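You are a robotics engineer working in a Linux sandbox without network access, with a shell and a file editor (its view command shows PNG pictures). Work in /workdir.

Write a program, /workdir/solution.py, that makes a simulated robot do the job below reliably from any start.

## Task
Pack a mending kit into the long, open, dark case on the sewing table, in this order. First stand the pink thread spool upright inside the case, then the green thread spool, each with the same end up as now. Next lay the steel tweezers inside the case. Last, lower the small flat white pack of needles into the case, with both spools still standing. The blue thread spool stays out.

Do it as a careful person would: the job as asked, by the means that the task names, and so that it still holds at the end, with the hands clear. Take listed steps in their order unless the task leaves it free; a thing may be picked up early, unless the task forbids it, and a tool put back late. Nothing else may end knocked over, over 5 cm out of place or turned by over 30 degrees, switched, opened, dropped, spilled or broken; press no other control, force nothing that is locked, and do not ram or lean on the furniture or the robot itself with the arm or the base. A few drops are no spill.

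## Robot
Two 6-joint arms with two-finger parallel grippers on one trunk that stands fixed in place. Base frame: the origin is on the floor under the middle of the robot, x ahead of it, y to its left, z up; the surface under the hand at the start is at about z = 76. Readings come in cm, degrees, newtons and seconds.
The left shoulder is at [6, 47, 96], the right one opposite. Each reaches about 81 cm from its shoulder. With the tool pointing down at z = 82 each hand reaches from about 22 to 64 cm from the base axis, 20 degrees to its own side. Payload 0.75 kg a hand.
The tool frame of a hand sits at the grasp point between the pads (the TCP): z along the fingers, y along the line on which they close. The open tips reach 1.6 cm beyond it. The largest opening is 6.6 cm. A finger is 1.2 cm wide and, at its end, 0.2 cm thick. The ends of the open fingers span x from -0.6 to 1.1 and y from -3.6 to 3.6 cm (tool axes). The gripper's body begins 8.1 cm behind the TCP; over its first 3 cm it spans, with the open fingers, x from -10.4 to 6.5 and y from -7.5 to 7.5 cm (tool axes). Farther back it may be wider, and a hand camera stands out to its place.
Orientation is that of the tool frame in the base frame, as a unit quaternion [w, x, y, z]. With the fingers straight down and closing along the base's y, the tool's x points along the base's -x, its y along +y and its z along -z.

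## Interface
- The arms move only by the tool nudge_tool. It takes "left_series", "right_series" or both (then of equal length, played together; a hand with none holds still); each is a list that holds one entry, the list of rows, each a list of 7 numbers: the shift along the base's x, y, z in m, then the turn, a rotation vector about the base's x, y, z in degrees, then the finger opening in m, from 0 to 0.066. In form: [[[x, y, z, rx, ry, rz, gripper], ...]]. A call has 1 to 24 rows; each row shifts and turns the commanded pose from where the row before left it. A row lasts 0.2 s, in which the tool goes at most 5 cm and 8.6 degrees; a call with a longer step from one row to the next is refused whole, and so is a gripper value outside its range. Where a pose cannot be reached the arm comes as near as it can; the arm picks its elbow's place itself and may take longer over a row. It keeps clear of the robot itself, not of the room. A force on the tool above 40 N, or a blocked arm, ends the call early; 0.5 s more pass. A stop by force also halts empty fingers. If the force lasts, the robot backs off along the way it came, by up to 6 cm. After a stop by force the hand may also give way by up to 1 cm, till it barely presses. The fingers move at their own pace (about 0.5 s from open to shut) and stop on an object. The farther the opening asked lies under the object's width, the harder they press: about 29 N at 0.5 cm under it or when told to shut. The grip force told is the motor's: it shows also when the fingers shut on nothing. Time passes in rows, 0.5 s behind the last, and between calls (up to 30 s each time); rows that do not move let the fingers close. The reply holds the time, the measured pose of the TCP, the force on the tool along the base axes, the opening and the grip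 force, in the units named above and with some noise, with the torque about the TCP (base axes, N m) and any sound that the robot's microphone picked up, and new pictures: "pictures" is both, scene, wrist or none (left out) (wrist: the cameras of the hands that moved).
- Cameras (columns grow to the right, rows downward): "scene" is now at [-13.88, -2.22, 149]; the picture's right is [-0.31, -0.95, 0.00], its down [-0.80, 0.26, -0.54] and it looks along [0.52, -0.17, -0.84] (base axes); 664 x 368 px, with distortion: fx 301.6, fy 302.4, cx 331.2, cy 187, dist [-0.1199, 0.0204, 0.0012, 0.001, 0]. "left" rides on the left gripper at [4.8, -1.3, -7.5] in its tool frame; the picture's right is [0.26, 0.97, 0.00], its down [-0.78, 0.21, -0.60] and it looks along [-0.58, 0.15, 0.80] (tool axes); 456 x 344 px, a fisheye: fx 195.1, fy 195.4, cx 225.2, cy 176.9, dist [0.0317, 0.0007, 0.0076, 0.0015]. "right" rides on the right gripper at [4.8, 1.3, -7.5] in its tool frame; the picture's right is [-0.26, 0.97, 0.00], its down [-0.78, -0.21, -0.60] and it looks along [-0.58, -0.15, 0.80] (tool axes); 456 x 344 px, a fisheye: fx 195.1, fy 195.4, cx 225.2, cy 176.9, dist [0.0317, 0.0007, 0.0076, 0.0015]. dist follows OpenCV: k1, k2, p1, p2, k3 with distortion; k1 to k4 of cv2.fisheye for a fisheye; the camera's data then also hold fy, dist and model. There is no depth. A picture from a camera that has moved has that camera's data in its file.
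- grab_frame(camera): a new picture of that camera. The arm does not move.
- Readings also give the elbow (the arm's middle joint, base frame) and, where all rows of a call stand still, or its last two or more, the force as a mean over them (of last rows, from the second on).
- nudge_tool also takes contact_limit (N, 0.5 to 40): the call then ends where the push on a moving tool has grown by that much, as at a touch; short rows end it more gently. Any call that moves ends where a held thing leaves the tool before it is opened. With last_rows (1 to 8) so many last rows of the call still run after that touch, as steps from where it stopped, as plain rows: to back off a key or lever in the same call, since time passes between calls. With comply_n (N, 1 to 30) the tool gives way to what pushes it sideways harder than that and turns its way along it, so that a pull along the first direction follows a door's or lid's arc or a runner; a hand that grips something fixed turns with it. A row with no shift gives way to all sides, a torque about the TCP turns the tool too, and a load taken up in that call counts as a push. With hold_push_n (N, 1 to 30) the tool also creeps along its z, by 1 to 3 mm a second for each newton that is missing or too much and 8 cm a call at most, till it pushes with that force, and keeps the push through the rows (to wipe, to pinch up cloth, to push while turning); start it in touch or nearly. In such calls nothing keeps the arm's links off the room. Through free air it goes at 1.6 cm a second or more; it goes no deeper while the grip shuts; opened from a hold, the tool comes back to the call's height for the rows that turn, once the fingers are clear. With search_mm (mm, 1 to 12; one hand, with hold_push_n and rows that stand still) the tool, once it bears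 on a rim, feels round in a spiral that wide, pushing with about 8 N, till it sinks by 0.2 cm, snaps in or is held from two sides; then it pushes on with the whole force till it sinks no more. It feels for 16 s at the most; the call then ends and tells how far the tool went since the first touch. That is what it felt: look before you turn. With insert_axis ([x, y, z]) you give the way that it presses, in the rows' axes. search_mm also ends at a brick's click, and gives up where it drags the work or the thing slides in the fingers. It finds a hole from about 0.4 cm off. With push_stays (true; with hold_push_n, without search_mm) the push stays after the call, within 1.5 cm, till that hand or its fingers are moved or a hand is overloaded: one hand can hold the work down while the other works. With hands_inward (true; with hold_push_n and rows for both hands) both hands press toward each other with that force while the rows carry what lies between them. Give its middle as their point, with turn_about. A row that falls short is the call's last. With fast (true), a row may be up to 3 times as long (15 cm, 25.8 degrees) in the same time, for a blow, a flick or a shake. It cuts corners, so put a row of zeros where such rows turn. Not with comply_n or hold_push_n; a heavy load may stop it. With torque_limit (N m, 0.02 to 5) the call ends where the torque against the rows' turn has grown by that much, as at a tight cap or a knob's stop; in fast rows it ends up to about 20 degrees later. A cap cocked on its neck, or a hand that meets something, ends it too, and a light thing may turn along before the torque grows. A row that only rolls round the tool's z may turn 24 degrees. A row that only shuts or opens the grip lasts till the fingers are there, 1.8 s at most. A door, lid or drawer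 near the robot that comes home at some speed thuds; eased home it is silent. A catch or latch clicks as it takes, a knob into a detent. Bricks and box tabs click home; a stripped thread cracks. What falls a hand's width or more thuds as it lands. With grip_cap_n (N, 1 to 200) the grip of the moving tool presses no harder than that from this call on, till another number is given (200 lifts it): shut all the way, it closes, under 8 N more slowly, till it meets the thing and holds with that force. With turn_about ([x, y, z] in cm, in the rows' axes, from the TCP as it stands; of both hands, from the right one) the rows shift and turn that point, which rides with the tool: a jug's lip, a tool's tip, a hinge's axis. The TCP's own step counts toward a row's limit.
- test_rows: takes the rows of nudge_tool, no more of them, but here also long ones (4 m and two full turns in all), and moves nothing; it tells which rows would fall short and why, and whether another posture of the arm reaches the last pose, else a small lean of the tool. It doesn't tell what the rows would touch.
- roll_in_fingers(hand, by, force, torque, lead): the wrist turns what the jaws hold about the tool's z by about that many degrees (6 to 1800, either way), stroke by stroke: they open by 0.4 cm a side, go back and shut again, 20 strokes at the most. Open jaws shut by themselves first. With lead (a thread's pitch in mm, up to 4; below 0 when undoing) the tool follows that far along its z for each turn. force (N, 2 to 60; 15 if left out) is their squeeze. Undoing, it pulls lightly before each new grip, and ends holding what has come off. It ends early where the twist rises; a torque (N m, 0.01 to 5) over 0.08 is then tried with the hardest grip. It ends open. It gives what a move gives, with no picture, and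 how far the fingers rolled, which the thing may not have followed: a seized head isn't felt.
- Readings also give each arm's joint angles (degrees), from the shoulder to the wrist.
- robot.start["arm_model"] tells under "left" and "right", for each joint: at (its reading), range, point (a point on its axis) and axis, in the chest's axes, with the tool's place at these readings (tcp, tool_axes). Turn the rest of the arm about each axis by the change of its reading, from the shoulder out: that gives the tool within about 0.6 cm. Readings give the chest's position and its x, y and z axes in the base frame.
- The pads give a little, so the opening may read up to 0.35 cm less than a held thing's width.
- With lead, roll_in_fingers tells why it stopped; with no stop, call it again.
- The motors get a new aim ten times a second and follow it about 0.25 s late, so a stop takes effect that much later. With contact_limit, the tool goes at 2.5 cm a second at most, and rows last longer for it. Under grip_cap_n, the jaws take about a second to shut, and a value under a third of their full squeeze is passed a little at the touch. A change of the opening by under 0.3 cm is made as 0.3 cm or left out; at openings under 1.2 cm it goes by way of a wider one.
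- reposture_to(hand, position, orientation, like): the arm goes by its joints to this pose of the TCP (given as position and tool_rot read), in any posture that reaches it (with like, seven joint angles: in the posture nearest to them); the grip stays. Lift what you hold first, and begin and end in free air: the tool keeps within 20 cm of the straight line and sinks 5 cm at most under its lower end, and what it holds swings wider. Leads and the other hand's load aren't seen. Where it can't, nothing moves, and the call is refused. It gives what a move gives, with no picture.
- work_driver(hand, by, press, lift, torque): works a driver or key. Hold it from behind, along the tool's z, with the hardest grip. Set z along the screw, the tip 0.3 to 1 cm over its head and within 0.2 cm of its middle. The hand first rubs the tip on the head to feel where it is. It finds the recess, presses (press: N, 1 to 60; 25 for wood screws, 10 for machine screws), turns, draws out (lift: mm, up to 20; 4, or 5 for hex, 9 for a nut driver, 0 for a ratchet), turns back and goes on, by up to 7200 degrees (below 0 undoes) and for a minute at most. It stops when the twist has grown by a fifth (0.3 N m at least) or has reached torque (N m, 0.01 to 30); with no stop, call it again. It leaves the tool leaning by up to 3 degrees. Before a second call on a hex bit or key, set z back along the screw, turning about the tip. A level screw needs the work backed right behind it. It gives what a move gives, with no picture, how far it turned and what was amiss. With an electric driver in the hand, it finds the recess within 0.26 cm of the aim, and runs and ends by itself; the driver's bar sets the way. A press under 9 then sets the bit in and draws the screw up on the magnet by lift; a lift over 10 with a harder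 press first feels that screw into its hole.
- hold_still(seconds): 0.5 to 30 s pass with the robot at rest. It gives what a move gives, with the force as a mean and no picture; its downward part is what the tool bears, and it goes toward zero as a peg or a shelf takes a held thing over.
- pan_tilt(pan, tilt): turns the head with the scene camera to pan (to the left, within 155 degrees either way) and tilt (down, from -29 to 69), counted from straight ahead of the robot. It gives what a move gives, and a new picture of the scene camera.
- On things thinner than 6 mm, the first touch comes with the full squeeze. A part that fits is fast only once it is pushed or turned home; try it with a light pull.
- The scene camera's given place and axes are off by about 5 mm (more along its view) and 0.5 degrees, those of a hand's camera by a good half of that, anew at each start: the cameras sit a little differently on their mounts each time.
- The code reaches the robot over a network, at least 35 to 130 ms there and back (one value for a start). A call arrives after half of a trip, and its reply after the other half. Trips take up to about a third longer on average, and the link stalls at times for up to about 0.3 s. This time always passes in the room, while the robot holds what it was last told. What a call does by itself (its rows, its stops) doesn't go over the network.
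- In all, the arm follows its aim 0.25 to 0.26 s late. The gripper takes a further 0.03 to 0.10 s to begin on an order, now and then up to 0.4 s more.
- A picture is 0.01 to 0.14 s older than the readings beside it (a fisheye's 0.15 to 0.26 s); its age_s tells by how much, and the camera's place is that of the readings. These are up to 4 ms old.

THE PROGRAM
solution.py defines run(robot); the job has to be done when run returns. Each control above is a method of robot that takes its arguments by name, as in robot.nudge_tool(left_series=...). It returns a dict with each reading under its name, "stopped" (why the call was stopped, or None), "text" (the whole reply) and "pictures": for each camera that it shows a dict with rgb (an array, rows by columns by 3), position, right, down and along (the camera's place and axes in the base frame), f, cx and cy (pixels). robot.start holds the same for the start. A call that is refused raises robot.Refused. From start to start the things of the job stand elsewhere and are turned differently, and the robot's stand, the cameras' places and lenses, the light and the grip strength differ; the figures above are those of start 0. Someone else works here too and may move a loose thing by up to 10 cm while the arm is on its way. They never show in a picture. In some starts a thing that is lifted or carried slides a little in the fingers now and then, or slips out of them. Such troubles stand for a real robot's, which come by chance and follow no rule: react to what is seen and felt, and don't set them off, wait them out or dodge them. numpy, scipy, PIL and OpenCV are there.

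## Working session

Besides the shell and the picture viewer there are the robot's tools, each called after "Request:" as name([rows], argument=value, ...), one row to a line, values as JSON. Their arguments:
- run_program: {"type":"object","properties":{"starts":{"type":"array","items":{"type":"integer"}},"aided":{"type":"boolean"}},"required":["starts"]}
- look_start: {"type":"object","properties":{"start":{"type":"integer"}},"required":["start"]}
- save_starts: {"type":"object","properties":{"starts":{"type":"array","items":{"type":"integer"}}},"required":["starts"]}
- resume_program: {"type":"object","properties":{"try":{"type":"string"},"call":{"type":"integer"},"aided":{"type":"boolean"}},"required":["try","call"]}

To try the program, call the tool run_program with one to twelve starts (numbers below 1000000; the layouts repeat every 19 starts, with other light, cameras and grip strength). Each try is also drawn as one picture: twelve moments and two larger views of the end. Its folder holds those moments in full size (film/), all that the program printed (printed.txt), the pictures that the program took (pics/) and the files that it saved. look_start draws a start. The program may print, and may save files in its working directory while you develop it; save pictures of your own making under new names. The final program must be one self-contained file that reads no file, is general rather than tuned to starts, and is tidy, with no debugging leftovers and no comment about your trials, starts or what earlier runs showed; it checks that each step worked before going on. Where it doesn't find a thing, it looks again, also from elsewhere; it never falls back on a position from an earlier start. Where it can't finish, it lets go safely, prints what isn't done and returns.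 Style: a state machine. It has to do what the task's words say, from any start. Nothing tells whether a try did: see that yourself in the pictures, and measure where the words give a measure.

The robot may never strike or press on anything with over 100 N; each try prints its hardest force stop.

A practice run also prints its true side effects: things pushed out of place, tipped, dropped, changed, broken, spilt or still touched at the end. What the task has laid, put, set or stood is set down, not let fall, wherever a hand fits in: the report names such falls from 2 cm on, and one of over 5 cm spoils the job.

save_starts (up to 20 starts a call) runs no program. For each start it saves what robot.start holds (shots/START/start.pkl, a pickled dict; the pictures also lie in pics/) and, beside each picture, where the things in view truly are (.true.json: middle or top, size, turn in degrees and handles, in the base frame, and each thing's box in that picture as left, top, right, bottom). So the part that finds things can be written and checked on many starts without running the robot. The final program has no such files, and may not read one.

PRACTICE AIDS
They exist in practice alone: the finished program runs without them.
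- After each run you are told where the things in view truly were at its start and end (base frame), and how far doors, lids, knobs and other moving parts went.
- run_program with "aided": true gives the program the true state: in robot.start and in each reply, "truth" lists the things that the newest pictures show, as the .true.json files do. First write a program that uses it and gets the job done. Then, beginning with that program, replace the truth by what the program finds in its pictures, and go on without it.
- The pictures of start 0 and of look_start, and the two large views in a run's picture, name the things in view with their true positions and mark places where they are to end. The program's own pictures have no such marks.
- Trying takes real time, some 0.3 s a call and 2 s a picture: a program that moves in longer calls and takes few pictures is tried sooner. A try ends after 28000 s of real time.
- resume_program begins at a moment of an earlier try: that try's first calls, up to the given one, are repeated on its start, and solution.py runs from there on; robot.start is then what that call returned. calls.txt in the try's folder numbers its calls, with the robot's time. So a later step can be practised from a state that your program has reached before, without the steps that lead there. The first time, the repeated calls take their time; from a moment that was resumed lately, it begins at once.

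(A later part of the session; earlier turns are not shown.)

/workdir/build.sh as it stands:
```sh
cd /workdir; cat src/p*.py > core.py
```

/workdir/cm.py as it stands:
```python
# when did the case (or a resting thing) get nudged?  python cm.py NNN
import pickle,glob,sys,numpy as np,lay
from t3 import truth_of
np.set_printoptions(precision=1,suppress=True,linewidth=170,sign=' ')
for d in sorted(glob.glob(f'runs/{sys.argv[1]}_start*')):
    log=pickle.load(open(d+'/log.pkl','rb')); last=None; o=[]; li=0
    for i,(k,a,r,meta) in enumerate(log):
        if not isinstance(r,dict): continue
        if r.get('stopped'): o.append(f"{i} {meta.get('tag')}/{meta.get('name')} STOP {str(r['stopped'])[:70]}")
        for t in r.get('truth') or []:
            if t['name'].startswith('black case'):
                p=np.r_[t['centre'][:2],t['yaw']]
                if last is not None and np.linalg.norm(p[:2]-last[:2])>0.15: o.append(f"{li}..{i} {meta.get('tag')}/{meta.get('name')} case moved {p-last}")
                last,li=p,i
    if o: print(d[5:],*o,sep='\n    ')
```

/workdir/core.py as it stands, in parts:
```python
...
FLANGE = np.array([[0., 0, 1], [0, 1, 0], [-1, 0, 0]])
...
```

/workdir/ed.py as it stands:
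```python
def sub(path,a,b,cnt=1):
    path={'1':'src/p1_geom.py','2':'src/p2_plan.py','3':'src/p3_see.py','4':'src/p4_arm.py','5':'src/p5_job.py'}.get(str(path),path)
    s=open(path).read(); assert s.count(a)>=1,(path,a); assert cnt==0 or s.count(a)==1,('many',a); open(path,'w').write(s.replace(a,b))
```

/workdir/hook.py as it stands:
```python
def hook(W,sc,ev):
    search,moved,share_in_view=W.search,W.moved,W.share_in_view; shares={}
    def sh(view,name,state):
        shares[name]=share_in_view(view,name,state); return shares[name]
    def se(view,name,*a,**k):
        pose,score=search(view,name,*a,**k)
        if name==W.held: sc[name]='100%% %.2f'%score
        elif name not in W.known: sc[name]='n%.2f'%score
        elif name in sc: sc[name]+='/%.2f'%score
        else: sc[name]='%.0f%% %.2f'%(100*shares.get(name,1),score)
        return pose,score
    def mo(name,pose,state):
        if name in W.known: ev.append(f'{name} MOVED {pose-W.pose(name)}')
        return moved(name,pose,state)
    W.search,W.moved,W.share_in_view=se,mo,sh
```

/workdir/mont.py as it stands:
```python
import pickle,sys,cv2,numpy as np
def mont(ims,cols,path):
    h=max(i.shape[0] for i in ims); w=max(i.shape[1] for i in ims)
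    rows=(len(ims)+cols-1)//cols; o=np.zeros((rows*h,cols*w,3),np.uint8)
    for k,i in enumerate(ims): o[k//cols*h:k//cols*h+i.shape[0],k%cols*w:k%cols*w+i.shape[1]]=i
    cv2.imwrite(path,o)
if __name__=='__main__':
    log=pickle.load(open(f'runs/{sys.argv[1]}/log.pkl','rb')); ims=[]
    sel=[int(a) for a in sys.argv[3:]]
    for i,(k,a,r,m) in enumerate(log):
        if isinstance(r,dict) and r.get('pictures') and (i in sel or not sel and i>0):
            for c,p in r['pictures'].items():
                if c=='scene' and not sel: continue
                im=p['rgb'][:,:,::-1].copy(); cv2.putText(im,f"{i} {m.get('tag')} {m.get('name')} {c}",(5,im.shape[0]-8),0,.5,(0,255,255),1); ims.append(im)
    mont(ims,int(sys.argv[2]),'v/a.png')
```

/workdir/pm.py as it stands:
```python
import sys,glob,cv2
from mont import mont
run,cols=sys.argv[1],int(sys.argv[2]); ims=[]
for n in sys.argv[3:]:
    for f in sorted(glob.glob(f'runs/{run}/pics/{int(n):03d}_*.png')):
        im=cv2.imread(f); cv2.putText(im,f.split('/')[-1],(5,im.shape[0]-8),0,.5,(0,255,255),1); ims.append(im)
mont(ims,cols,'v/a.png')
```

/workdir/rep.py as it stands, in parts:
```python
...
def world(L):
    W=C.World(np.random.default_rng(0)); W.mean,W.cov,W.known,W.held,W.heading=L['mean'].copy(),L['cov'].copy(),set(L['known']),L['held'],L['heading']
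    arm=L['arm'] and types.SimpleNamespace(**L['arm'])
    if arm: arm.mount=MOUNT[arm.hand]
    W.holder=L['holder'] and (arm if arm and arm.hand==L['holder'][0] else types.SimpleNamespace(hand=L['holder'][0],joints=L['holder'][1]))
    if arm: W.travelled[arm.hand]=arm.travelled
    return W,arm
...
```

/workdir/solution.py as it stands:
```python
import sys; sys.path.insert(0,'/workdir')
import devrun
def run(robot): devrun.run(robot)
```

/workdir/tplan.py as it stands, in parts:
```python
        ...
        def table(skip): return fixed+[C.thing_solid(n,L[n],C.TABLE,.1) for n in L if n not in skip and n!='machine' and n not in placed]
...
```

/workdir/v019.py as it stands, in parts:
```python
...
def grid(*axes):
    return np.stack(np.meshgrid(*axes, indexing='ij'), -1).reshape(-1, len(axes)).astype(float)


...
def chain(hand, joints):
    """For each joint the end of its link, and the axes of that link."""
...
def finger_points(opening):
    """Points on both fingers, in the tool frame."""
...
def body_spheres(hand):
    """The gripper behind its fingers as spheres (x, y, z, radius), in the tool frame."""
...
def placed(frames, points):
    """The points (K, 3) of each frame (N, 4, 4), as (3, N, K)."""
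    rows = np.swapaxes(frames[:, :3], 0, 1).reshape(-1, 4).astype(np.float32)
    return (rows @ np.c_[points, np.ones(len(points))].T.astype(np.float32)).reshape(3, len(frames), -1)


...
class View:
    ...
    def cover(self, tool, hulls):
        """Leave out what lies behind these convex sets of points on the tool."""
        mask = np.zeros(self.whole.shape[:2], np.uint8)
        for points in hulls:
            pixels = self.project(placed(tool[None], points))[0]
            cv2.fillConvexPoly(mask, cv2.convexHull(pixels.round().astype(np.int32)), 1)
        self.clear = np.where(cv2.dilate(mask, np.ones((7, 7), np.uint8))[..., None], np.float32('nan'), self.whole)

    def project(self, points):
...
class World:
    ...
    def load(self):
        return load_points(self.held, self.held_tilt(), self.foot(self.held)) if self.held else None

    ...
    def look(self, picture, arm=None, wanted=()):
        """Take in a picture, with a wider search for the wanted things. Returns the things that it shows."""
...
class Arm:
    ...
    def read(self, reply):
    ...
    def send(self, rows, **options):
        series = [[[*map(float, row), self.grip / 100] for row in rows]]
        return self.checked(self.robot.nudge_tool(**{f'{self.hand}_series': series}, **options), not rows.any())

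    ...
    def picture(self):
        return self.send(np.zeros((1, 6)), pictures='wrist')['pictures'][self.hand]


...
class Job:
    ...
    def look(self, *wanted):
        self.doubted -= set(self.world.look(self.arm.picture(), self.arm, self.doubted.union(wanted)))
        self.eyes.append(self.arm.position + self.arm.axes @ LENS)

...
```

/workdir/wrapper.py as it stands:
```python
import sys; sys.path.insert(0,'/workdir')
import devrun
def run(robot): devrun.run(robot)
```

```bash
cd /workdir && cat > rewrap.py <<'E'
import sys,pickle,glob,numpy as np; sys.path.insert(0,'/workdir')
import devrun
class Again:
    "resumed at call 1: hand the program the true start, and the resumed reply for its first call"
    def __init__(s,robot,n):
        s.r=robot; s.Refused=robot.Refused; s.first=robot.start; s.start=pickle.load(open(f'/workdir/shots/{n}/start.pkl','rb'))
    def __getattr__(s,k):
        if s.first is not None:
            r,s.first=s.first,None
            return lambda **a:r
        return getattr(s.r,k)
def run(robot): devrun.run(Again(robot,int(open('/workdir/again.txt').read())))
E
cp rewrap.py solution.py; echo 120 > again.txt
```

```text
(no output)
```

Request:
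resume_program(try="020_start120", call=1, aided=true)

```text
start 120: the program ran to its end; ended at 631 s after 255 calls; force stops 0; side effects: none; picture: runs/023_start120/film.png
truly, at the start (base frame, cm): thread spool middle [38.8, 6.2, 78.1], turned -25.0 degrees; thread spool middle [28.7, -20.7, 78.1], turned -59.0 degrees; tweezers middle [41.0, 23.3, 76.4], turned -120.0 degrees; black case of eyelet boxes middle [48.3, -2.5, 80.3], turned 88.0 degrees; sealed pack of machine needles middle [34.0, -11.8, 76.4], turned 79.0 degrees; handwheel middle [48.0, 27.3, 93.5], turned to 0.0 degrees (shut 0.0, open 360.0); lamp key middle [50.6, 34.8, 102.5], slid to -0.0 (shut 0.0, open 0.3); reverse lever middle [40.1, 39.7, 89.2], turned to -0.0 degrees (shut 0.0, open 22.0); tack key middle [50.6, 38.6, 102.5], slid to -0.0 (shut 0.0, open 0.3); thread spool middle [55.5, -23.0, 78.1], turned -90.0 degrees; main switch middle [64.5, 22.0, 82.6], turned to 180.0 degrees (shut 0.0, open 180.0); winder latch middle [48.3, 48.8, 100.3], turned to 0.0 degrees (shut 0.0, open 48.0); stitch length dial middle [40.9, 48.8, 89.2], turned to 90.0 degrees (shut 0.0, open 180.0); table drawer middle [43.6, -6.0, 66.3], slid to 0.0 (shut 0.0, open 25.0)
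truly, at the end (base frame, cm): thread spool middle [49.6, 0.3, 78.5], turned 172.0 degrees; eyelet case top [48.1, 9.4, 76.4], turned 89.0 degrees; thread spool middle [46.2, 12.6, 78.5], turned 116.0 degrees; tweezers middle [48.8, 18.1, 76.8], turned -83.0 degrees; black case of eyelet boxes middle [48.1, 9.4, 80.3], turned 89.0 degrees; sealed pack of machine needles middle [48.9, 6.5, 76.8], turned -85.0 degrees; pre-tension nut middle [41.3, 67.5, 98.0], turned to 135.0 degrees (shut 0.0, open 270.0); winder latch middle [48.3, 48.8, 100.3], turned to 0.0 degrees (shut 0.0, open 48.0); winder spindle middle [50.0, 52.5, 99.6], turned to 0.0 degrees (shut 0.0, open 360.0); seam key middle [50.6, 42.5, 102.5], slid to -0.0 (shut 0.0, open 0.3); stitch length dial middle [40.9, 48.8, 89.2], turned to 90.0 degrees (shut 0.0, open 180.0); tack key middle [50.6, 38.6, 102.5], slid to -0.0 (shut 0.0, open 0.3); reverse lever middle [40.1, 39.7, 89.2], turned to -0.0 degrees (shut 0.0, open 22.0); lamp key middle [50.6, 34.8, 102.5], slid to -0.0 (shut 0.0, open 0.3); foot pressure screw middle [49.8, 71.3, 101.9], turned to 135.0 degrees (shut 0.0, open 270.0); handwheel middle [48.0, 27.3, 93.5], turned to 0.0 degrees (shut 0.0, open 360.0)
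truly, parts that move: handwheel turns from 0 (shut) to 360 (open) degrees: 0 at the start, 0 to 0 on the way, 0 at the end; lamp key slides from 0 (shut) to 3 (open) mm: -0 at the start, -0 to -0 on the way, -0 at the end; reverse lever turns from 0 (shut) to 22 (open) degrees: -0 at the start, -0 to -0 on the way, -0 at the end; tack key slides from 0 (shut) to 3 (open) mm: -0 at the start, -0 to -0 on the way, -0 at the end; main switch turns from 0 (shut) to 180 (open) degrees: 180 at the start, 180 to 180 on the way, 180 at the end; winder latch turns from 0 (shut) to 48 (open) degrees: 0 at the start, 0 to 0 on the way, 0 at the end; stitch length dial turns from 0 (shut) to 180 (open) degrees: 90 at the start, 90 to 90 on the way, 90 at the end; table drawer slides from 0 (shut) to 250 (open) mm: 0 at the start, 0 to 0 on the way, 0 at the end
Setback: the case must have been moved
Setback: no way to grip the pink spool
Setback: no way to grip the pink spool
The kit is packed.
```

```bash
cd /workdir
python cm.py 023; python rep.py 023_start120 0 135 | cut -c1-230
```

```text
023_start120
    8..9 approach/pink case moved [-0.5  9.5  1. ]
    28..29 lower/pink case moved [ 0.1  0.2  0. ]
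    30..31 set_down/pink case moved [ 0.   0.7  0. ]
    31..32 set_down/pink case moved [ 0.1  0.5  0. ]
    33..34 set_down/pink case moved [ 0.1  0.9  0. ]
  5 #0 surv s
  6 #1 surv s |cas n1.00 (1.3 1.5 0) |gre n0.99 (0.9 1.6) |blu n0.91 |pin n1.00 (1.1 1.5) |pac n1.00 (1.1 1.6 1) |twe n0.94 X
  0 #2 surv r
  0 #3 surv l
  6 plan pink right pick [ 39.5   6.6  76.  210.  -20.    0.    0.    0.    0.    0. ] place [ 50.9 -11.2  76.4 166.2 -20.    0.    0.    0.    0.    0. ] 12s
 10 #4 appr r |pin 100% 0.99 (0.4 0.3) |twe 100% 0.91 (0.2 0.5 1)
 12 #5 desc r |pin 100% 1.00 (0.3 0.2) |twe 100% 0.90 (0.1 0.5 0)
 18 opening 2.19
 20 #6 carr r |blu 100% 1.00 (0.1 0.2) |pin 100% 1.00 HELD[ -0.5   2.7 -18.2] d[-0.1 -0.2 -0.1] t1/3 MISSED {'case'}
 20 SETBACK in carry the case must have been moved
 22 #7 insp r |cas 17% 0.07 X |blu 100% 1.00 (0.0 0.1) |pin 100% 1.00 HELD[ -0.4   2.7 -17.9] d[-0.1 -0.2 -0. ] t2/3 MISSED {'case'}
 24 #8 sear r |cas 17% 0.24 (0.1 -9.2 -0) |blu 86% 0.94 (-0.1 0.1) |pin 100% 1.00 HELD[ -0.4   2.7 -17.8] d[ 0.1 -0.3  0.1] t20/21
 24 replan pink right pick [ 39.1   6.4  76.  210.  -20.    0.    0.    0.    0.    0. ] place [ 49.9 -11.4  76.4 172.9 -17.8   0.    0.    0.    0.    0. ] 48s
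 26 #9 carr r |blu 100% 1.00 (-0.1 0.1) |pin 100% 1.00 HELD[ -0.4   2.7 -17.9] d[-0.1 -0.2  0.1] t0/2
 30 #10 lowe r |blu 59% 0.80 (-0.2 0.1) |pin 100% 1.00 HELD[ -0.4   2.7 -17.5] d[-0.1 -0.2  0.1] t1/2
 30 place [ 49.7 -11.5  76.4 172.4 -17.5   0.    0.    0.    0.    0. ]
 38 #11 insp r case MOVED [  0.4  11.1   0.4]
 40 #12 sear r |pin 100% 0.44/0.62 (4.7 16.6) pink MOVED [ 4.7  5.9  2.7]
 40 SETBACK in plan no way to grip the pink spool
 42 #13 insp r |cas 65% 0.83 (-0.0 -0.1 -1) |pin 88% 0.57/0.59 (4.7 16.6)
 42 SETBACK in plan no way to grip the pink spool
 45 #14 surv s |cas 100% 1.00 (-0.1 0.1 -1) |gre 100% 0.97 (-0.6 0.1) |blu 100% 0.91 |pac 100% 1.00 (-0.4 0.0 -0) |twe 100% 0.91 (-0.2 -0.0 -1)
 47 #15 sear r |cas 81% 0.86 (-0.1 0.1 -1) |blu 62% 0.87 (-0.7 -0.3)
 49 #16 sear r
 51 #17 sear r |pin 100% -0.18/0.22 X MISSED {'pink'}
 53 #18 sear r |pin 100% -0.10/0.23 X MISSED {'pink'}
 55 #19 sear r |pin n0.53 X
 58 #20 sear r |pin n1.00 (-0.4 -0.4)
 58 plan pink right pick [ 49.5 -11.9  76.  300.  -25.    0.    0.    0.    0.    0. ] place [ 49.1  -0.1  76.4 178.4 -25.    0.    0.    0.    0.    0. ] 35s
 61 #21 appr r |pin 100% 1.00 (-0.6 -0.4)
 63 #22 desc r |pin 100% 1.00 (-0.6 -0.4)
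 68 opening 2.21
 71 #23 carr r |pin 100% 1.00 HELD[ -0.9   2.7 -24.4] d[-0.5 -0.2  0. ] t4/5
 74 #24 lowe r |pin 100% 1.00 HELD[ -0.9   2.7 -24.8] d[-0.5 -0.3 -0. ] t0/3
 74 place [ 48.9  -0.2  76.4 178.1 -24.8   0.    0.    0.    0.    0. ]
 83 #25 insp r |pin 100% 1.00 (-0.5 -0.3)
 83 plan green right pick [ 28.2 -20.8  76.   45.    0.    0.    0.    0.    0.    0. ] place [30.9 -2.9 76.  60.   0.   0.   0.   0.   0.   0. ] 21s
 86 #26 appr r |gre 100% 0.99 (-0.6 -0.2)
 88 #27 desc r |gre 100% 0.99 (-0.7 -0.2)
 93 opening 2.27
 95 #28 carr r |gre 100% 0.95 HELD[ 0.2  3.5 -1.3] d[-0.6 -0.3  0.2] t1/0 |blu 54% 0.78 (-0.7 -0.3)
 99 #29 lowe r |gre 100% 0.96 HELD[ 0.2  3.4 -1.5] d[-0.6 -0.2  0.2] t0/1
 99 place [30.9 -2.9 76.  60.  -1.5  0.   0.   0.   0.   0. ]
107 #30 insp r |gre 100% 1.00 (-0.6 -0.2) |blu 67% 0.81 (-0.8 -0.3)
109 #31 sear r |pin 100% 1.00 (-0.4 -0.3)
111 plan green left pick [ 30.8  -2.8  76.  195.  -10.    0.    0.    0.    0.    0. ] place [ 45.6  12.7  76.4  -1.5 -10.    0.    0.    0.    0.    0. ] 31s
115 #32 appr l |gre 100% 0.99 (-0.6 -0.3)
117 #33 desc l |gre 100% 1.00 (-0.5 -0.3)
123 opening 2.24
126 #34 carr l |gre 100% 0.92 HELD[-0.1  2.5 -9.4] d[ 0.1 -0.4  0.3] t0/6
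130 #35 lowe l |gre 100% 0.93 HELD[-0.1  2.6 -7.6] d[ 0.1 -0.6 -0.1] t2/7
130 place [46.4 12.2 76.4 -1.9 -7.6  0.   0.   0.   0.   0. ]
```

```bash
cd /workdir && echo 105 > again.txt
```

```text
(no output)
```

Request:
resume_program(try="019_start105", call=1, aided=true)

```text
start 105: the program ran to its end; ended at 261 s after 119 calls; force stops 0; side effects: none; picture: runs/024_start105/film.png
truly, at the start (base frame, cm): thread spool middle [41.3, 6.6, 78.1], turned -25.0 degrees; thread spool middle [37.2, -25.6, 78.1], turned -146.0 degrees; tweezers middle [30.0, 0.9, 76.4], turned -120.0 degrees; black case of eyelet boxes middle [52.8, -0.9, 80.3], turned -85.0 degrees; sealed pack of machine needles middle [29.7, -24.9, 76.4], turned -164.0 degrees; handwheel middle [48.0, 17.3, 93.5], turned to 0.0 degrees (shut 0.0, open 360.0); lamp key middle [50.6, 24.8, 102.5], slid to -0.0 (shut 0.0, open 0.3); reverse lever middle [40.1, 29.7, 89.2], turned to -0.0 degrees (shut 0.0, open 22.0); thread spool middle [54.5, -33.0, 78.1], turned -90.0 degrees; winder latch middle [48.3, 38.8, 100.3], turned to 0.0 degrees (shut 0.0, open 48.0); stitch length dial middle [40.9, 38.8, 89.2], turned to 90.0 degrees (shut 0.0, open 180.0); table drawer middle [43.6, -16.0, 66.3], slid to 0.0 (shut 0.0, open 25.0); switch box plug middle [73.7, -26.0, 84.0], turned -90.0 degrees; winder spindle middle [50.0, 42.5, 99.6], turned to 0.0 degrees (shut 0.0, open 360.0); main switch middle [64.5, 12.0, 82.6], turned to 180.0 degrees (shut 0.0, open 180.0); thread cone middle [76.5, -8.5, 92.9], turned -90.0 degrees
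truly, at the end (base frame, cm): thread spool middle [54.9, 3.8, 78.5], turned -24.0 degrees; eyelet case top [52.8, -0.9, 76.4], turned -85.0 degrees; thread spool middle [55.1, -9.8, 78.5], turned -1.0 degrees; tweezers middle [52.6, 7.0, 76.8], turned -94.0 degrees; black case of eyelet boxes middle [52.8, -0.9, 80.3], turned -85.0 degrees; sealed pack of machine needles middle [54.0, -2.6, 76.8], turned -82.0 degrees; pre-tension nut middle [41.3, 57.5, 98.0], turned to 135.0 degrees (shut 0.0, open 270.0); foot pressure screw middle [49.8, 61.3, 101.9], turned to 135.0 degrees (shut 0.0, open 270.0); winder latch middle [48.3, 38.8, 100.3], turned to 0.0 degrees (shut 0.0, open 48.0); winder spindle middle [50.0, 42.5, 99.6], turned to 0.0 degrees (shut 0.0, open 360.0); stitch length dial middle [40.9, 38.8, 89.2], turned to 90.0 degrees (shut 0.0, open 180.0); seam key middle [50.6, 32.5, 102.5], slid to -0.0 (shut 0.0, open 0.3); tack key middle [50.6, 28.6, 102.5], slid to -0.0 (shut 0.0, open 0.3); reverse lever middle [40.1, 29.7, 89.2], turned to -0.0 degrees (shut 0.0, open 22.0); lamp key middle [50.6, 24.8, 102.5], slid to -0.0 (shut 0.0, open 0.3)
truly, parts that move: handwheel turns from 0 (shut) to 360 (open) degrees: 0 at the start, 0 to 0 on the way, 0 at the end; lamp key slides from 0 (shut) to 3 (open) mm: -0 at the start, -0 to -0 on the way, -0 at the end; reverse lever turns from 0 (shut) to 22 (open) degrees: -0 at the start, -0 to -0 on the way, -0 at the end; winder latch turns from 0 (shut) to 48 (open) degrees: 0 at the start, 0 to 0 on the way, 0 at the end; stitch length dial turns from 0 (shut) to 180 (open) degrees: 90 at the start, 90 to 90 on the way, 90 at the end; table drawer slides from 0 (shut) to 250 (open) mm: 0 at the start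, 0 to 0 on the way, 0 at the end; winder spindle turns from 0 (shut) to 360 (open) degrees: 0 at the start, 0 to 0 on the way, 0 at the end; main switch turns from 0 (shut) to 180 (open) degrees: 180 at the start, 180 to 180 on the way, 180 at the end
Setback: the pink spool must have been moved
The kit is packed.
```

```bash
cd /workdir
sed -n '80,$p' src/p1*.py; cat src/p4*.py
```

```text
    return (degrees + period / 2) % period - period / 2


def grid(*axes):
    return np.stack(np.meshgrid(*axes, indexing='ij'), -1).reshape(-1, len(axes)).astype(float)


def from_frame(frame, points):
    """Points of a level frame (x, y, yaw) in the base frame; heights stay as they are."""
    return np.asarray(points, float) @ turn(2, frame[2]).T + [frame[0], frame[1], 0]


def to_frame(frame, points):
    return (np.asarray(points, float) - [frame[0], frame[1], 0]) @ turn(2, frame[2])


def tool_axes(yaw, tilt):
    """The tool with its closing line level and its fingers leaning toward the yaw by the tilt."""
    return turn(2, yaw) @ turn(1, 180 - np.asarray(tilt, float))


def chain(hand, joints):
    """For each joint the end of its link, and the axes of that link."""
    point, axes, ends, frames = SHOULDER[hand], np.eye(3), [], []
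    for k, axis in enumerate(JOINT_AXES):
        axes = axes @ turn(axis, joints[..., k])
        point = point + axes @ LINKS[k]
        ends.append(point)
        frames.append(axes)
    return ends, frames


def forward(hand, joints):
    ends, frames = chain(hand, joints)
    return ends[-1], frames[-1] @ FLANGE


def inverse(hand, position, axes, like=None):
    """Joint angles with the elbow up, and the wrist nearest to like, or else least rolled.

    A pose out of reach gives a straight elbow, which lies beyond the limits.
    """
    upper, fore = np.linalg.norm(LINKS[1]), LINKS[2, 0]
    crank = np.arctan2(LINKS[1, 0], LINKS[1, 2])
    x, y, z = np.moveaxis(position - LINKS[5, 0] * axes[..., 2] - SHOULDER[hand], -1, 0)
    span = np.sqrt(x * x + y * y + z * z)
    lift = np.arccos(np.clip((upper ** 2 + span ** 2 - fore ** 2) / (2 * upper * span), -1, 1))
    bend = np.arccos(np.clip((upper ** 2 + fore ** 2 - span ** 2) / (2 * upper * fore), -1, 1))
    waist, shoulder, elbow = np.degrees(
        [np.arctan2(y, x), np.arctan2(np.hypot(x, y), z) - lift - crank, np.pi / 2 - bend + crank])
    m = np.swapaxes(turn(2, waist) @ turn(1, shoulder + elbow), -1, -2) @ axes @ FLANGE.T
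    roll, bend, twist = np.degrees([np.arctan2(m[..., 1, 0], -m[..., 2, 0]), np.arccos(np.clip(m[..., 0, 0], -1, 1)),
                                    np.arctan2(m[..., 0, 1], m[..., 0, 2])])
    near_roll, near_twist = (0, 0) if like is None else (like[..., 3], like[..., 5])
    flip = np.abs(wrap(roll - near_roll)) > (100 if like is None else 90)
    return np.stack([waist, shoulder, elbow, near_roll + wrap(roll + 180 * flip - near_roll),
                     np.where(flip, -bend, bend), near_twist + wrap(twist + 180 * flip - near_twist)], -1)


def within_limits(joints):
    """True where all joints are in range and the wrist is not nearly straight."""
    return np.all((joints >= JOINT_MIN) & (joints <= JOINT_MAX), axis=-1) & (np.abs(joints[..., 4]) > 14)


def finger_points(opening):
    """Points on both fingers, in the tool frame."""
    points = []
    for z in (1.6, 0.7, -0.3, -1.4, -2.5, -3.6, -4.7, -5.8, -6.9):
        low, high = (-0.1 - 0.41 * (1.6 - z), 0.86 + 0.31 * (1.6 - z)) if z > -5.5 else (-2.1, 2.1)
        thick = np.interp(z, (-5.5, -3, 1.6), (2.85, 2.25, 0.2))
        points += [(x, side * (opening / 2 + y), z) for side in (1, -1)
                   for x, y in ((low, 0), (high, 0), (low, thick), (high, thick), ((low + high) / 2, thick))]
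    return np.array(points)


def body_spheres(hand):
    """The gripper behind its fingers as spheres (x, y, z, radius), in the tool frame."""
    lens = -1.3 if hand == 'left' else 1.3
    return np.vstack([
        grid((-2, 2), np.linspace(-7.5, 7.5, 11), [-7.4], [0]), grid((-2, 2), (-7.5, 7.5), [-9.8], [0]),
        grid((2.8, 4.6, 6.4), (lens - 1.2, lens + 1.2), (-7.3, -9.1), [0]),
        grid([-1.2], [0], [-11], [3.2]), grid((-5.5, -7.5, -9.6), (-0.8, 0.8), [-12.2], [2]),
        grid([0], [0], (-14, -17, -20), [3.4])])


def solid(frame, extent, grow=0., radius=0.):
    """A box as (x, y, z, yaw, half sizes, radius), from its extent in a level frame.

    A positive radius rounds its upright edges, a negative one those along its y.
    """
    low, high = np.array(extent[::2], float), np.array(extent[1::2], float)
    return np.r_[from_frame(frame, (low + high) / 2), frame[2], (high - low) / 2 + grow, radius]


def thing_solid(name, pose, base, grow=0.):
    length, width, height = SIZE[name]
    extent = (-length / 2, length / 2, -width / 2, width / 2, base, base + height)
    return solid(pose, extent, grow, width / 2 if name in SPOOLS else 0.)


def case_walls(pose, thick=1.8):
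    """The walls, thickened outward so that none can slip between two points of the gripper."""
    a, b = INSIDE
    return [solid(pose, extent + (TABLE, RIM)) for extent in (
        (a, a + thick, -b, b), (-a - thick, -a, -b, b),
        (-a - thick, a + thick, b, b + thick), (-a - thick, a + thick, -b - thick, -b))]


def fixed_solids(machine, grow=0.):
    wheel = [solid(machine, extent, grow, extent[0] - grow) for extent in WHEEL]
    return [solid(machine, extent, grow) for extent in MACHINE] + wheel + [solid((0, 0, 0), DECK)]


def distance(box, x, y, z):
    """Signed distance from points to one solid."""
    cx, cy, cz, yaw, hx, hy, hz, radius = box.astype(x.dtype)
    cos, sin = np.cos(np.radians(yaw)), np.sin(np.radians(yaw))
    x, y = x - cx, y - cy
    a, b, rise = np.abs(x * cos + y * sin) - hx, np.abs(y * cos - x * sin) - hy, np.abs(z - cz) - hz
    if radius < 0:
        b, rise, radius = rise, b, -radius
    return corner_distance(corner_distance(a + radius, b + radius) - radius, rise)


def corner_distance(a, b):
    return np.sqrt(np.maximum(a, 0) ** 2 + np.maximum(b, 0) ** 2) + np.minimum(np.maximum(a, b), 0)


def clearance(points, solids, radii=0., far=4.):
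    """For each set of spheres (N, P, 3) its least distance to the solids, up to far."""
    least = np.full(len(points), float(far))
    if len(points):
        x, y, z = np.moveaxis(points, -1, 0).astype(np.float32, order='C')
        middle = points.mean(1)
        bound = (np.linalg.norm(points - middle[:, None], axis=-1) + radii).max(1)
        for box in solids:
            near = np.flatnonzero(distance(box, *middle.T) - bound < least)
            if len(near):
                gaps = distance(box, x[near], y[near], z[near]) - np.float32(radii)
                least[near] = np.minimum(least[near], gaps.min(1))
    return least


def blocked(eye, points, solids):
    """True where a solid lies between the eye and a point (3, ...)."""
    hidden = np.zeros(points.shape[1:], bool)
    for box in solids:
        axes = turn(2, box[3])
        start, half = (eye - box[:3]) @ axes, box[4:7]
        rays = axes.T @ (points.reshape(3, -1) - eye[:, None]) + 1e-9
        near, far = (-half - start)[:, None] / rays, (half - start)[:, None] / rays
        enter, leave = np.minimum(near, far).max(0), np.maximum(near, far).min(0)
        hidden |= ((enter < leave) & (enter < 1) & (enter > 0)).reshape(hidden.shape)
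    return hidden


def arm_gaps(hand, joints, opening, solids, load=None):
    """Clearance of the fingers with their load, of the gripper's body and of the arm's links."""
    ends, frames = chain(hand, joints)
    to_base = np.swapaxes(frames[-1] @ FLANGE, -1, -2)
    fingers = finger_points(opening) @ to_base + ends[-1][:, None]
    if load is not None:
        fingers = np.concatenate([fingers, load @ to_base + ends[-1][:, None]], 1)
    spheres = body_spheres(hand)
    body = spheres[:, :3] @ to_base + ends[-1][:, None]
    share = np.linspace(0, 1, 10)[:, None]
    links = ends[1][:, None] * (1 - share) + ends[2][:, None] * share
    above_table = (body[..., 2] - spheres[:, 3]).min(1) - TABLE - 0.5
    return np.stack([clearance(fingers, solids),
                     np.minimum(clearance(body, solids, spheres[:, 3]), above_table),
                     clearance(links, solids, 3.5)], -1)


def thing_points(name):
    """Points round the foot and the top of a thing, from the middle of its foot."""
    length, width, height = SIZE[name]
    if name in SPOOLS:
        ring = turn(2, np.arange(0, 360, 45)) @ [width / 2, 0, 0]
        return np.vstack([ring, ring + height * UP])
    along = np.linspace(-length / 2, length / 2, round(length / 1.5) + 1)
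    return grid(along, (-width / 2, width / 2), [0])



# ----------------------------------------------------------------------------------- moving an arm

# Friction makes each joint trail its aim by about this much, on the side it came from.
PLAY = np.array([0.08, 1.0, 0.22, 0.08, 0.12, 0.1])
MAX_ROWS = 24


class Setback(Exception):
    """A step did not go as planned."""


class Arm:
    """Moves one arm along joint paths, and leads each joint by its play so that it really gets there."""

    def __init__(self, robot, hand):
        self.robot, self.hand = robot, hand
        self.signs = np.array([-1, 1, 1, -1, 1, -1]) if hand == 'left' else np.ones(6)
        self.grip = FULL_OPEN
        self.position, self.travelled = np.array(robot.start[f'{hand}_position'], float), 0.
        self.read(robot.start)
        self.mount = np.linalg.inv(frame_of(self.position, self.axes)) @ camera_frame(robot.start['pictures'][hand])
        self.aim, self.side, self.offset = self.joints, np.zeros(6), np.zeros(6)

    def read(self, reply):
        w, x, y, z = reply[f'{self.hand}_tool_rot']
        position = np.array(reply[f'{self.hand}_position'], float)
        self.travelled += np.linalg.norm(position - self.position)
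        self.position, self.axes = position, Rotation.from_quat([x, y, z, w]).as_matrix()
        angles = np.delete(reply[f'{self.hand}_joint angles'], 2) * self.signs - [0, 0, 90, 0, 0, 0]
        self.joints = inverse(self.hand, self.position, self.axes, angles)
        self.opening = reply[f'{self.hand}_opening']

    def checked(self, reply, still=False):
        """Take in a reply. A stop of an arm that stands still comes from the friction in its joints."""
        self.read(reply)
        if reply['stopped'] or 'short by' in reply['text']:
            self.aim = None
            if not still:
                raise Setback(f'the {self.hand} arm was ' + ('stopped' if reply['stopped'] else 'short of reach'))
        return reply

    def reposture(self, joints):
        """Go by the joints. This also makes the commanded pose known, after a call that ended early."""
        aim = joints + self.offset
        position, axes = forward(self.hand, aim)
        x, y, z, w = Rotation.from_matrix(axes).as_quat().tolist()
        like = np.insert((aim + [0, 0, 90, 0, 0, 0]) * self.signs, 2, 0)
        self.side = np.clip((joints - self.joints) / 2, -1, 1)
        self.checked(self.robot.reposture_to(hand=self.hand, position=position.tolist(),
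                                             orientation=[w, x, y, z], like=like.tolist()))
        self.aim = aim
        self.offset = np.clip(aim - self.joints - PLAY * self.side, -3, 3)

    def send(self, rows, **options):
        series = [[[*map(float, row), self.grip / 100] for row in rows]]
        return self.checked(self.robot.nudge_tool(**{f'{self.hand}_series': series}, **options), not rows.any())

    def follow(self, path, step):
        """Go through the joint angles of the path, at most step cm a row."""
        if self.aim is None:
            self.reposture(self.joints)
        aims, last = [self.aim], self.joints
        for joints in path:
            self.side = np.clip(self.side + (joints - last) / 0.08, -1, 1)
            aims.append(joints + self.offset + PLAY * self.side)
            last = joints
        aims = np.vstack([aims[0]] + [joint_line(a, b, 0.25) for a, b in zip(aims, aims[1:])])
        shifts, turns = self.steps(aims)
        lengths = np.maximum(np.linalg.norm(shifts, axis=1) / step, np.linalg.norm(turns, axis=1) / 7)
        lengths = np.r_[0, np.cumsum(lengths + 1e-9)]
        marks = np.linspace(0, lengths[-1], int(lengths[-1]) + 2)
        shifts, turns = self.steps(np.stack([np.interp(marks, lengths, angles) for angles in aims.T], 1))
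        rows = np.vstack([np.c_[shifts / 100, turns], np.zeros(6)])
        self.aim = aims[-1]
        for k in range(0, len(rows), MAX_ROWS):
            self.send(rows[k:k + MAX_ROWS])
        trust = 1. if len(rows) > 5 else 0.7
        self.offset += trust * (np.clip(self.aim - self.joints - PLAY * self.side, -3, 3) - self.offset)

    def steps(self, joints):
        positions, axes = forward(self.hand, joints)
        return np.diff(positions, axis=0), spin_of(axes[1:] @ np.swapaxes(axes[:-1], -1, -2))

    def travel(self, route):
        """Go along the corners of a route. Rows cannot lead the wrist through its straight posture."""
        path = []
        for start, end in zip(route, route[1:]):
            if min(start[4], end[4]) < 10 and max(start[4], end[4]) > -10:
                if path:
                    self.follow(np.vstack(path), 3.5)
                path = []
                self.reposture(end)
            else:
                path.append(joint_line(start, end))
        if path:
            self.follow(np.vstack(path), 3.5)

    def slide_to(self, joints, step):
        """Take the tool in a straight line to where these joint readings have it."""
        position, axes = forward(self.hand, joints)
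        share = np.linspace(0, 1, int(np.linalg.norm(position - self.position) / 1.5) + 2)[1:, None]
        between = Rotation.from_rotvec(share * spin_of(axes @ self.axes.T), degrees=True).as_matrix() @ self.axes
        self.follow(inverse(self.hand, self.position + share * (position - self.position), between, self.joints), step)

    def set_grip(self, opening, **options):
        self.grip = float(np.clip(opening, 0, FULL_OPEN))
        for _ in range(4):
            if not self.send(np.zeros((3, 6)), **options)['stopped']:
                return
        raise Setback(f'the {self.hand} fingers were stopped')

    def picture(self):
        return self.send(np.zeros((1, 6)), pictures='wrist')['pictures'][self.hand]
```

```bash
cd /workdir && cat ed.py two.sh; nproc; python - <<'E'
import pickle,glob,collections
c=collections.Counter(); n=collections.Counter()
for d in sorted(glob.glob('runs/01[3-7]_start*')+glob.glob('runs/02[14]_start*')):
    try: notes,looks=pickle.load(open(d+'/looks.pkl','rb'))
    except Exception as e: continue
    for L in looks:
        n[L['tag']]+=1
        for e in L['ev']:
            if 'MISSED' in e and 'case' in e or 'case MOVED' in e: print(d[5:],L['i'],L['tag'],L['sc'].get('case'),e)
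print(n)
E
python cm.py 01[3-7] | grep -B1 -E "moved.*[3-9]\.[0-9]" | head -30
```

```text
def sub(path,a,b,cnt=1):
    path={'1':'src/p1_geom.py','2':'src/p2_plan.py','3':'src/p3_see.py','4':'src/p4_arm.py','5':'src/p5_job.py'}.get(str(path),path)
    s=open(path).read(); assert s.count(a)>=1,(path,a); assert cnt==0 or s.count(a)==1,('many',a); open(path,'w').write(s.replace(a,b))
export OMP_NUM_THREADS=1 OPENBLAS_NUM_THREADS=1
cd /workdir; python $1 $2 > /tmp/a.txt 2>&1 & python $1 $3 > /tmp/b.txt 2>&1; wait; cat /tmp/a.txt /tmp/b.txt
2
013_start21 172 lower 42% 0.58 case MOVED [ 1.5 -0.5  0.1]
013_start21 178 carry 50% 0.66 case MOVED [-1.2  1.1 -4.5]
013_start21 187 lower 25% 0.52 case MOVED [ 0.5  0.3  5. ]
013_start21 201 search 58% 0.83 case MOVED [ 0.  -0.3 -7. ]
013_start28 37 approach 10% 0.24 case MOVED [ 0.3  0.8 -5.8]
013_start31 86 carry 25% 0.44 case MOVED [ 1.7 -0.4  2.9]
013_start40 76 descend 23% 0.41 case MOVED [ 0.2  0.6  8.7]
Counter({'inspect': 185, 'approach': 174, 'descend': 172, 'carry': 170, 'lower': 163, 'survey': 148, 'search': 59})Traceback (most recent call last):
  File "/workdir/cm.py", line 6, in <module>
    log=pickle.load(open(d+'/log.pkl','rb')); last=None; o=[]; li=0
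                    ~~~~^^^^^^^^^^^^^^^^^^^
FileNotFoundError: [Errno 2] No such file or directory: 'runs/015_start41/log.pkl'
```

```bash
cd /workdir && python - <<'E'
from ed import sub
sub(1,'''def thing_points(name):''','''def arm_hulls(hand, joints, opening):
    """Convex sets of points round an arm's links, fingers and gripper."""
    ends, frames = chain(hand, joints)
    cube, spheres = grid(*[(-1, 1)] * 3), body_spheres(hand)
    body = (spheres[:, None, :3] + spheres[:, None, 3:] * cube).reshape(-1, 3)
    links = [np.vstack([start + 4 * cube, end + 4 * cube]) for start, end in zip(ends, ends[1:3])]
    return links + [points @ (frames[-1] @ FLANGE).T + ends[-1] for points in (finger_points(opening), body)]


def thing_points(name):''')
sub(3,'''    def cover(self, tool, hulls):
        """Leave out what lies behind these convex sets of points on the tool."""''','''    def cover(self, frame, hulls):
        """Leave out what lies behind these convex sets of points in a frame."""''')
sub(3,"pixels = self.project(placed(tool[None], points))[0]","pixels = self.project(placed(frame[None], points))[0]")
sub(4,'''    def picture(self):
        return self.send(np.zeros((1, 6)), pictures='wrist')['pictures'][self.hand]''','''    def pictures(self):
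        """The head's picture and this hand's."""
        pictures = self.send(np.zeros((1, 6)), pictures='both')['pictures']
        return pictures['scene'], pictures[self.hand]''')
sub(5,'''        self.doubted -= set(self.world.look(self.arm.picture(), self.arm, self.doubted.union(wanted)))
''','''        from_head, from_hand = self.arm.pictures()
        self.doubted -= set(self.world.look(from_hand, self.arm, self.doubted.union(wanted)))
''')
E
sh build.sh; cp wrapper.py solution.py
```

```text
(no output)
```

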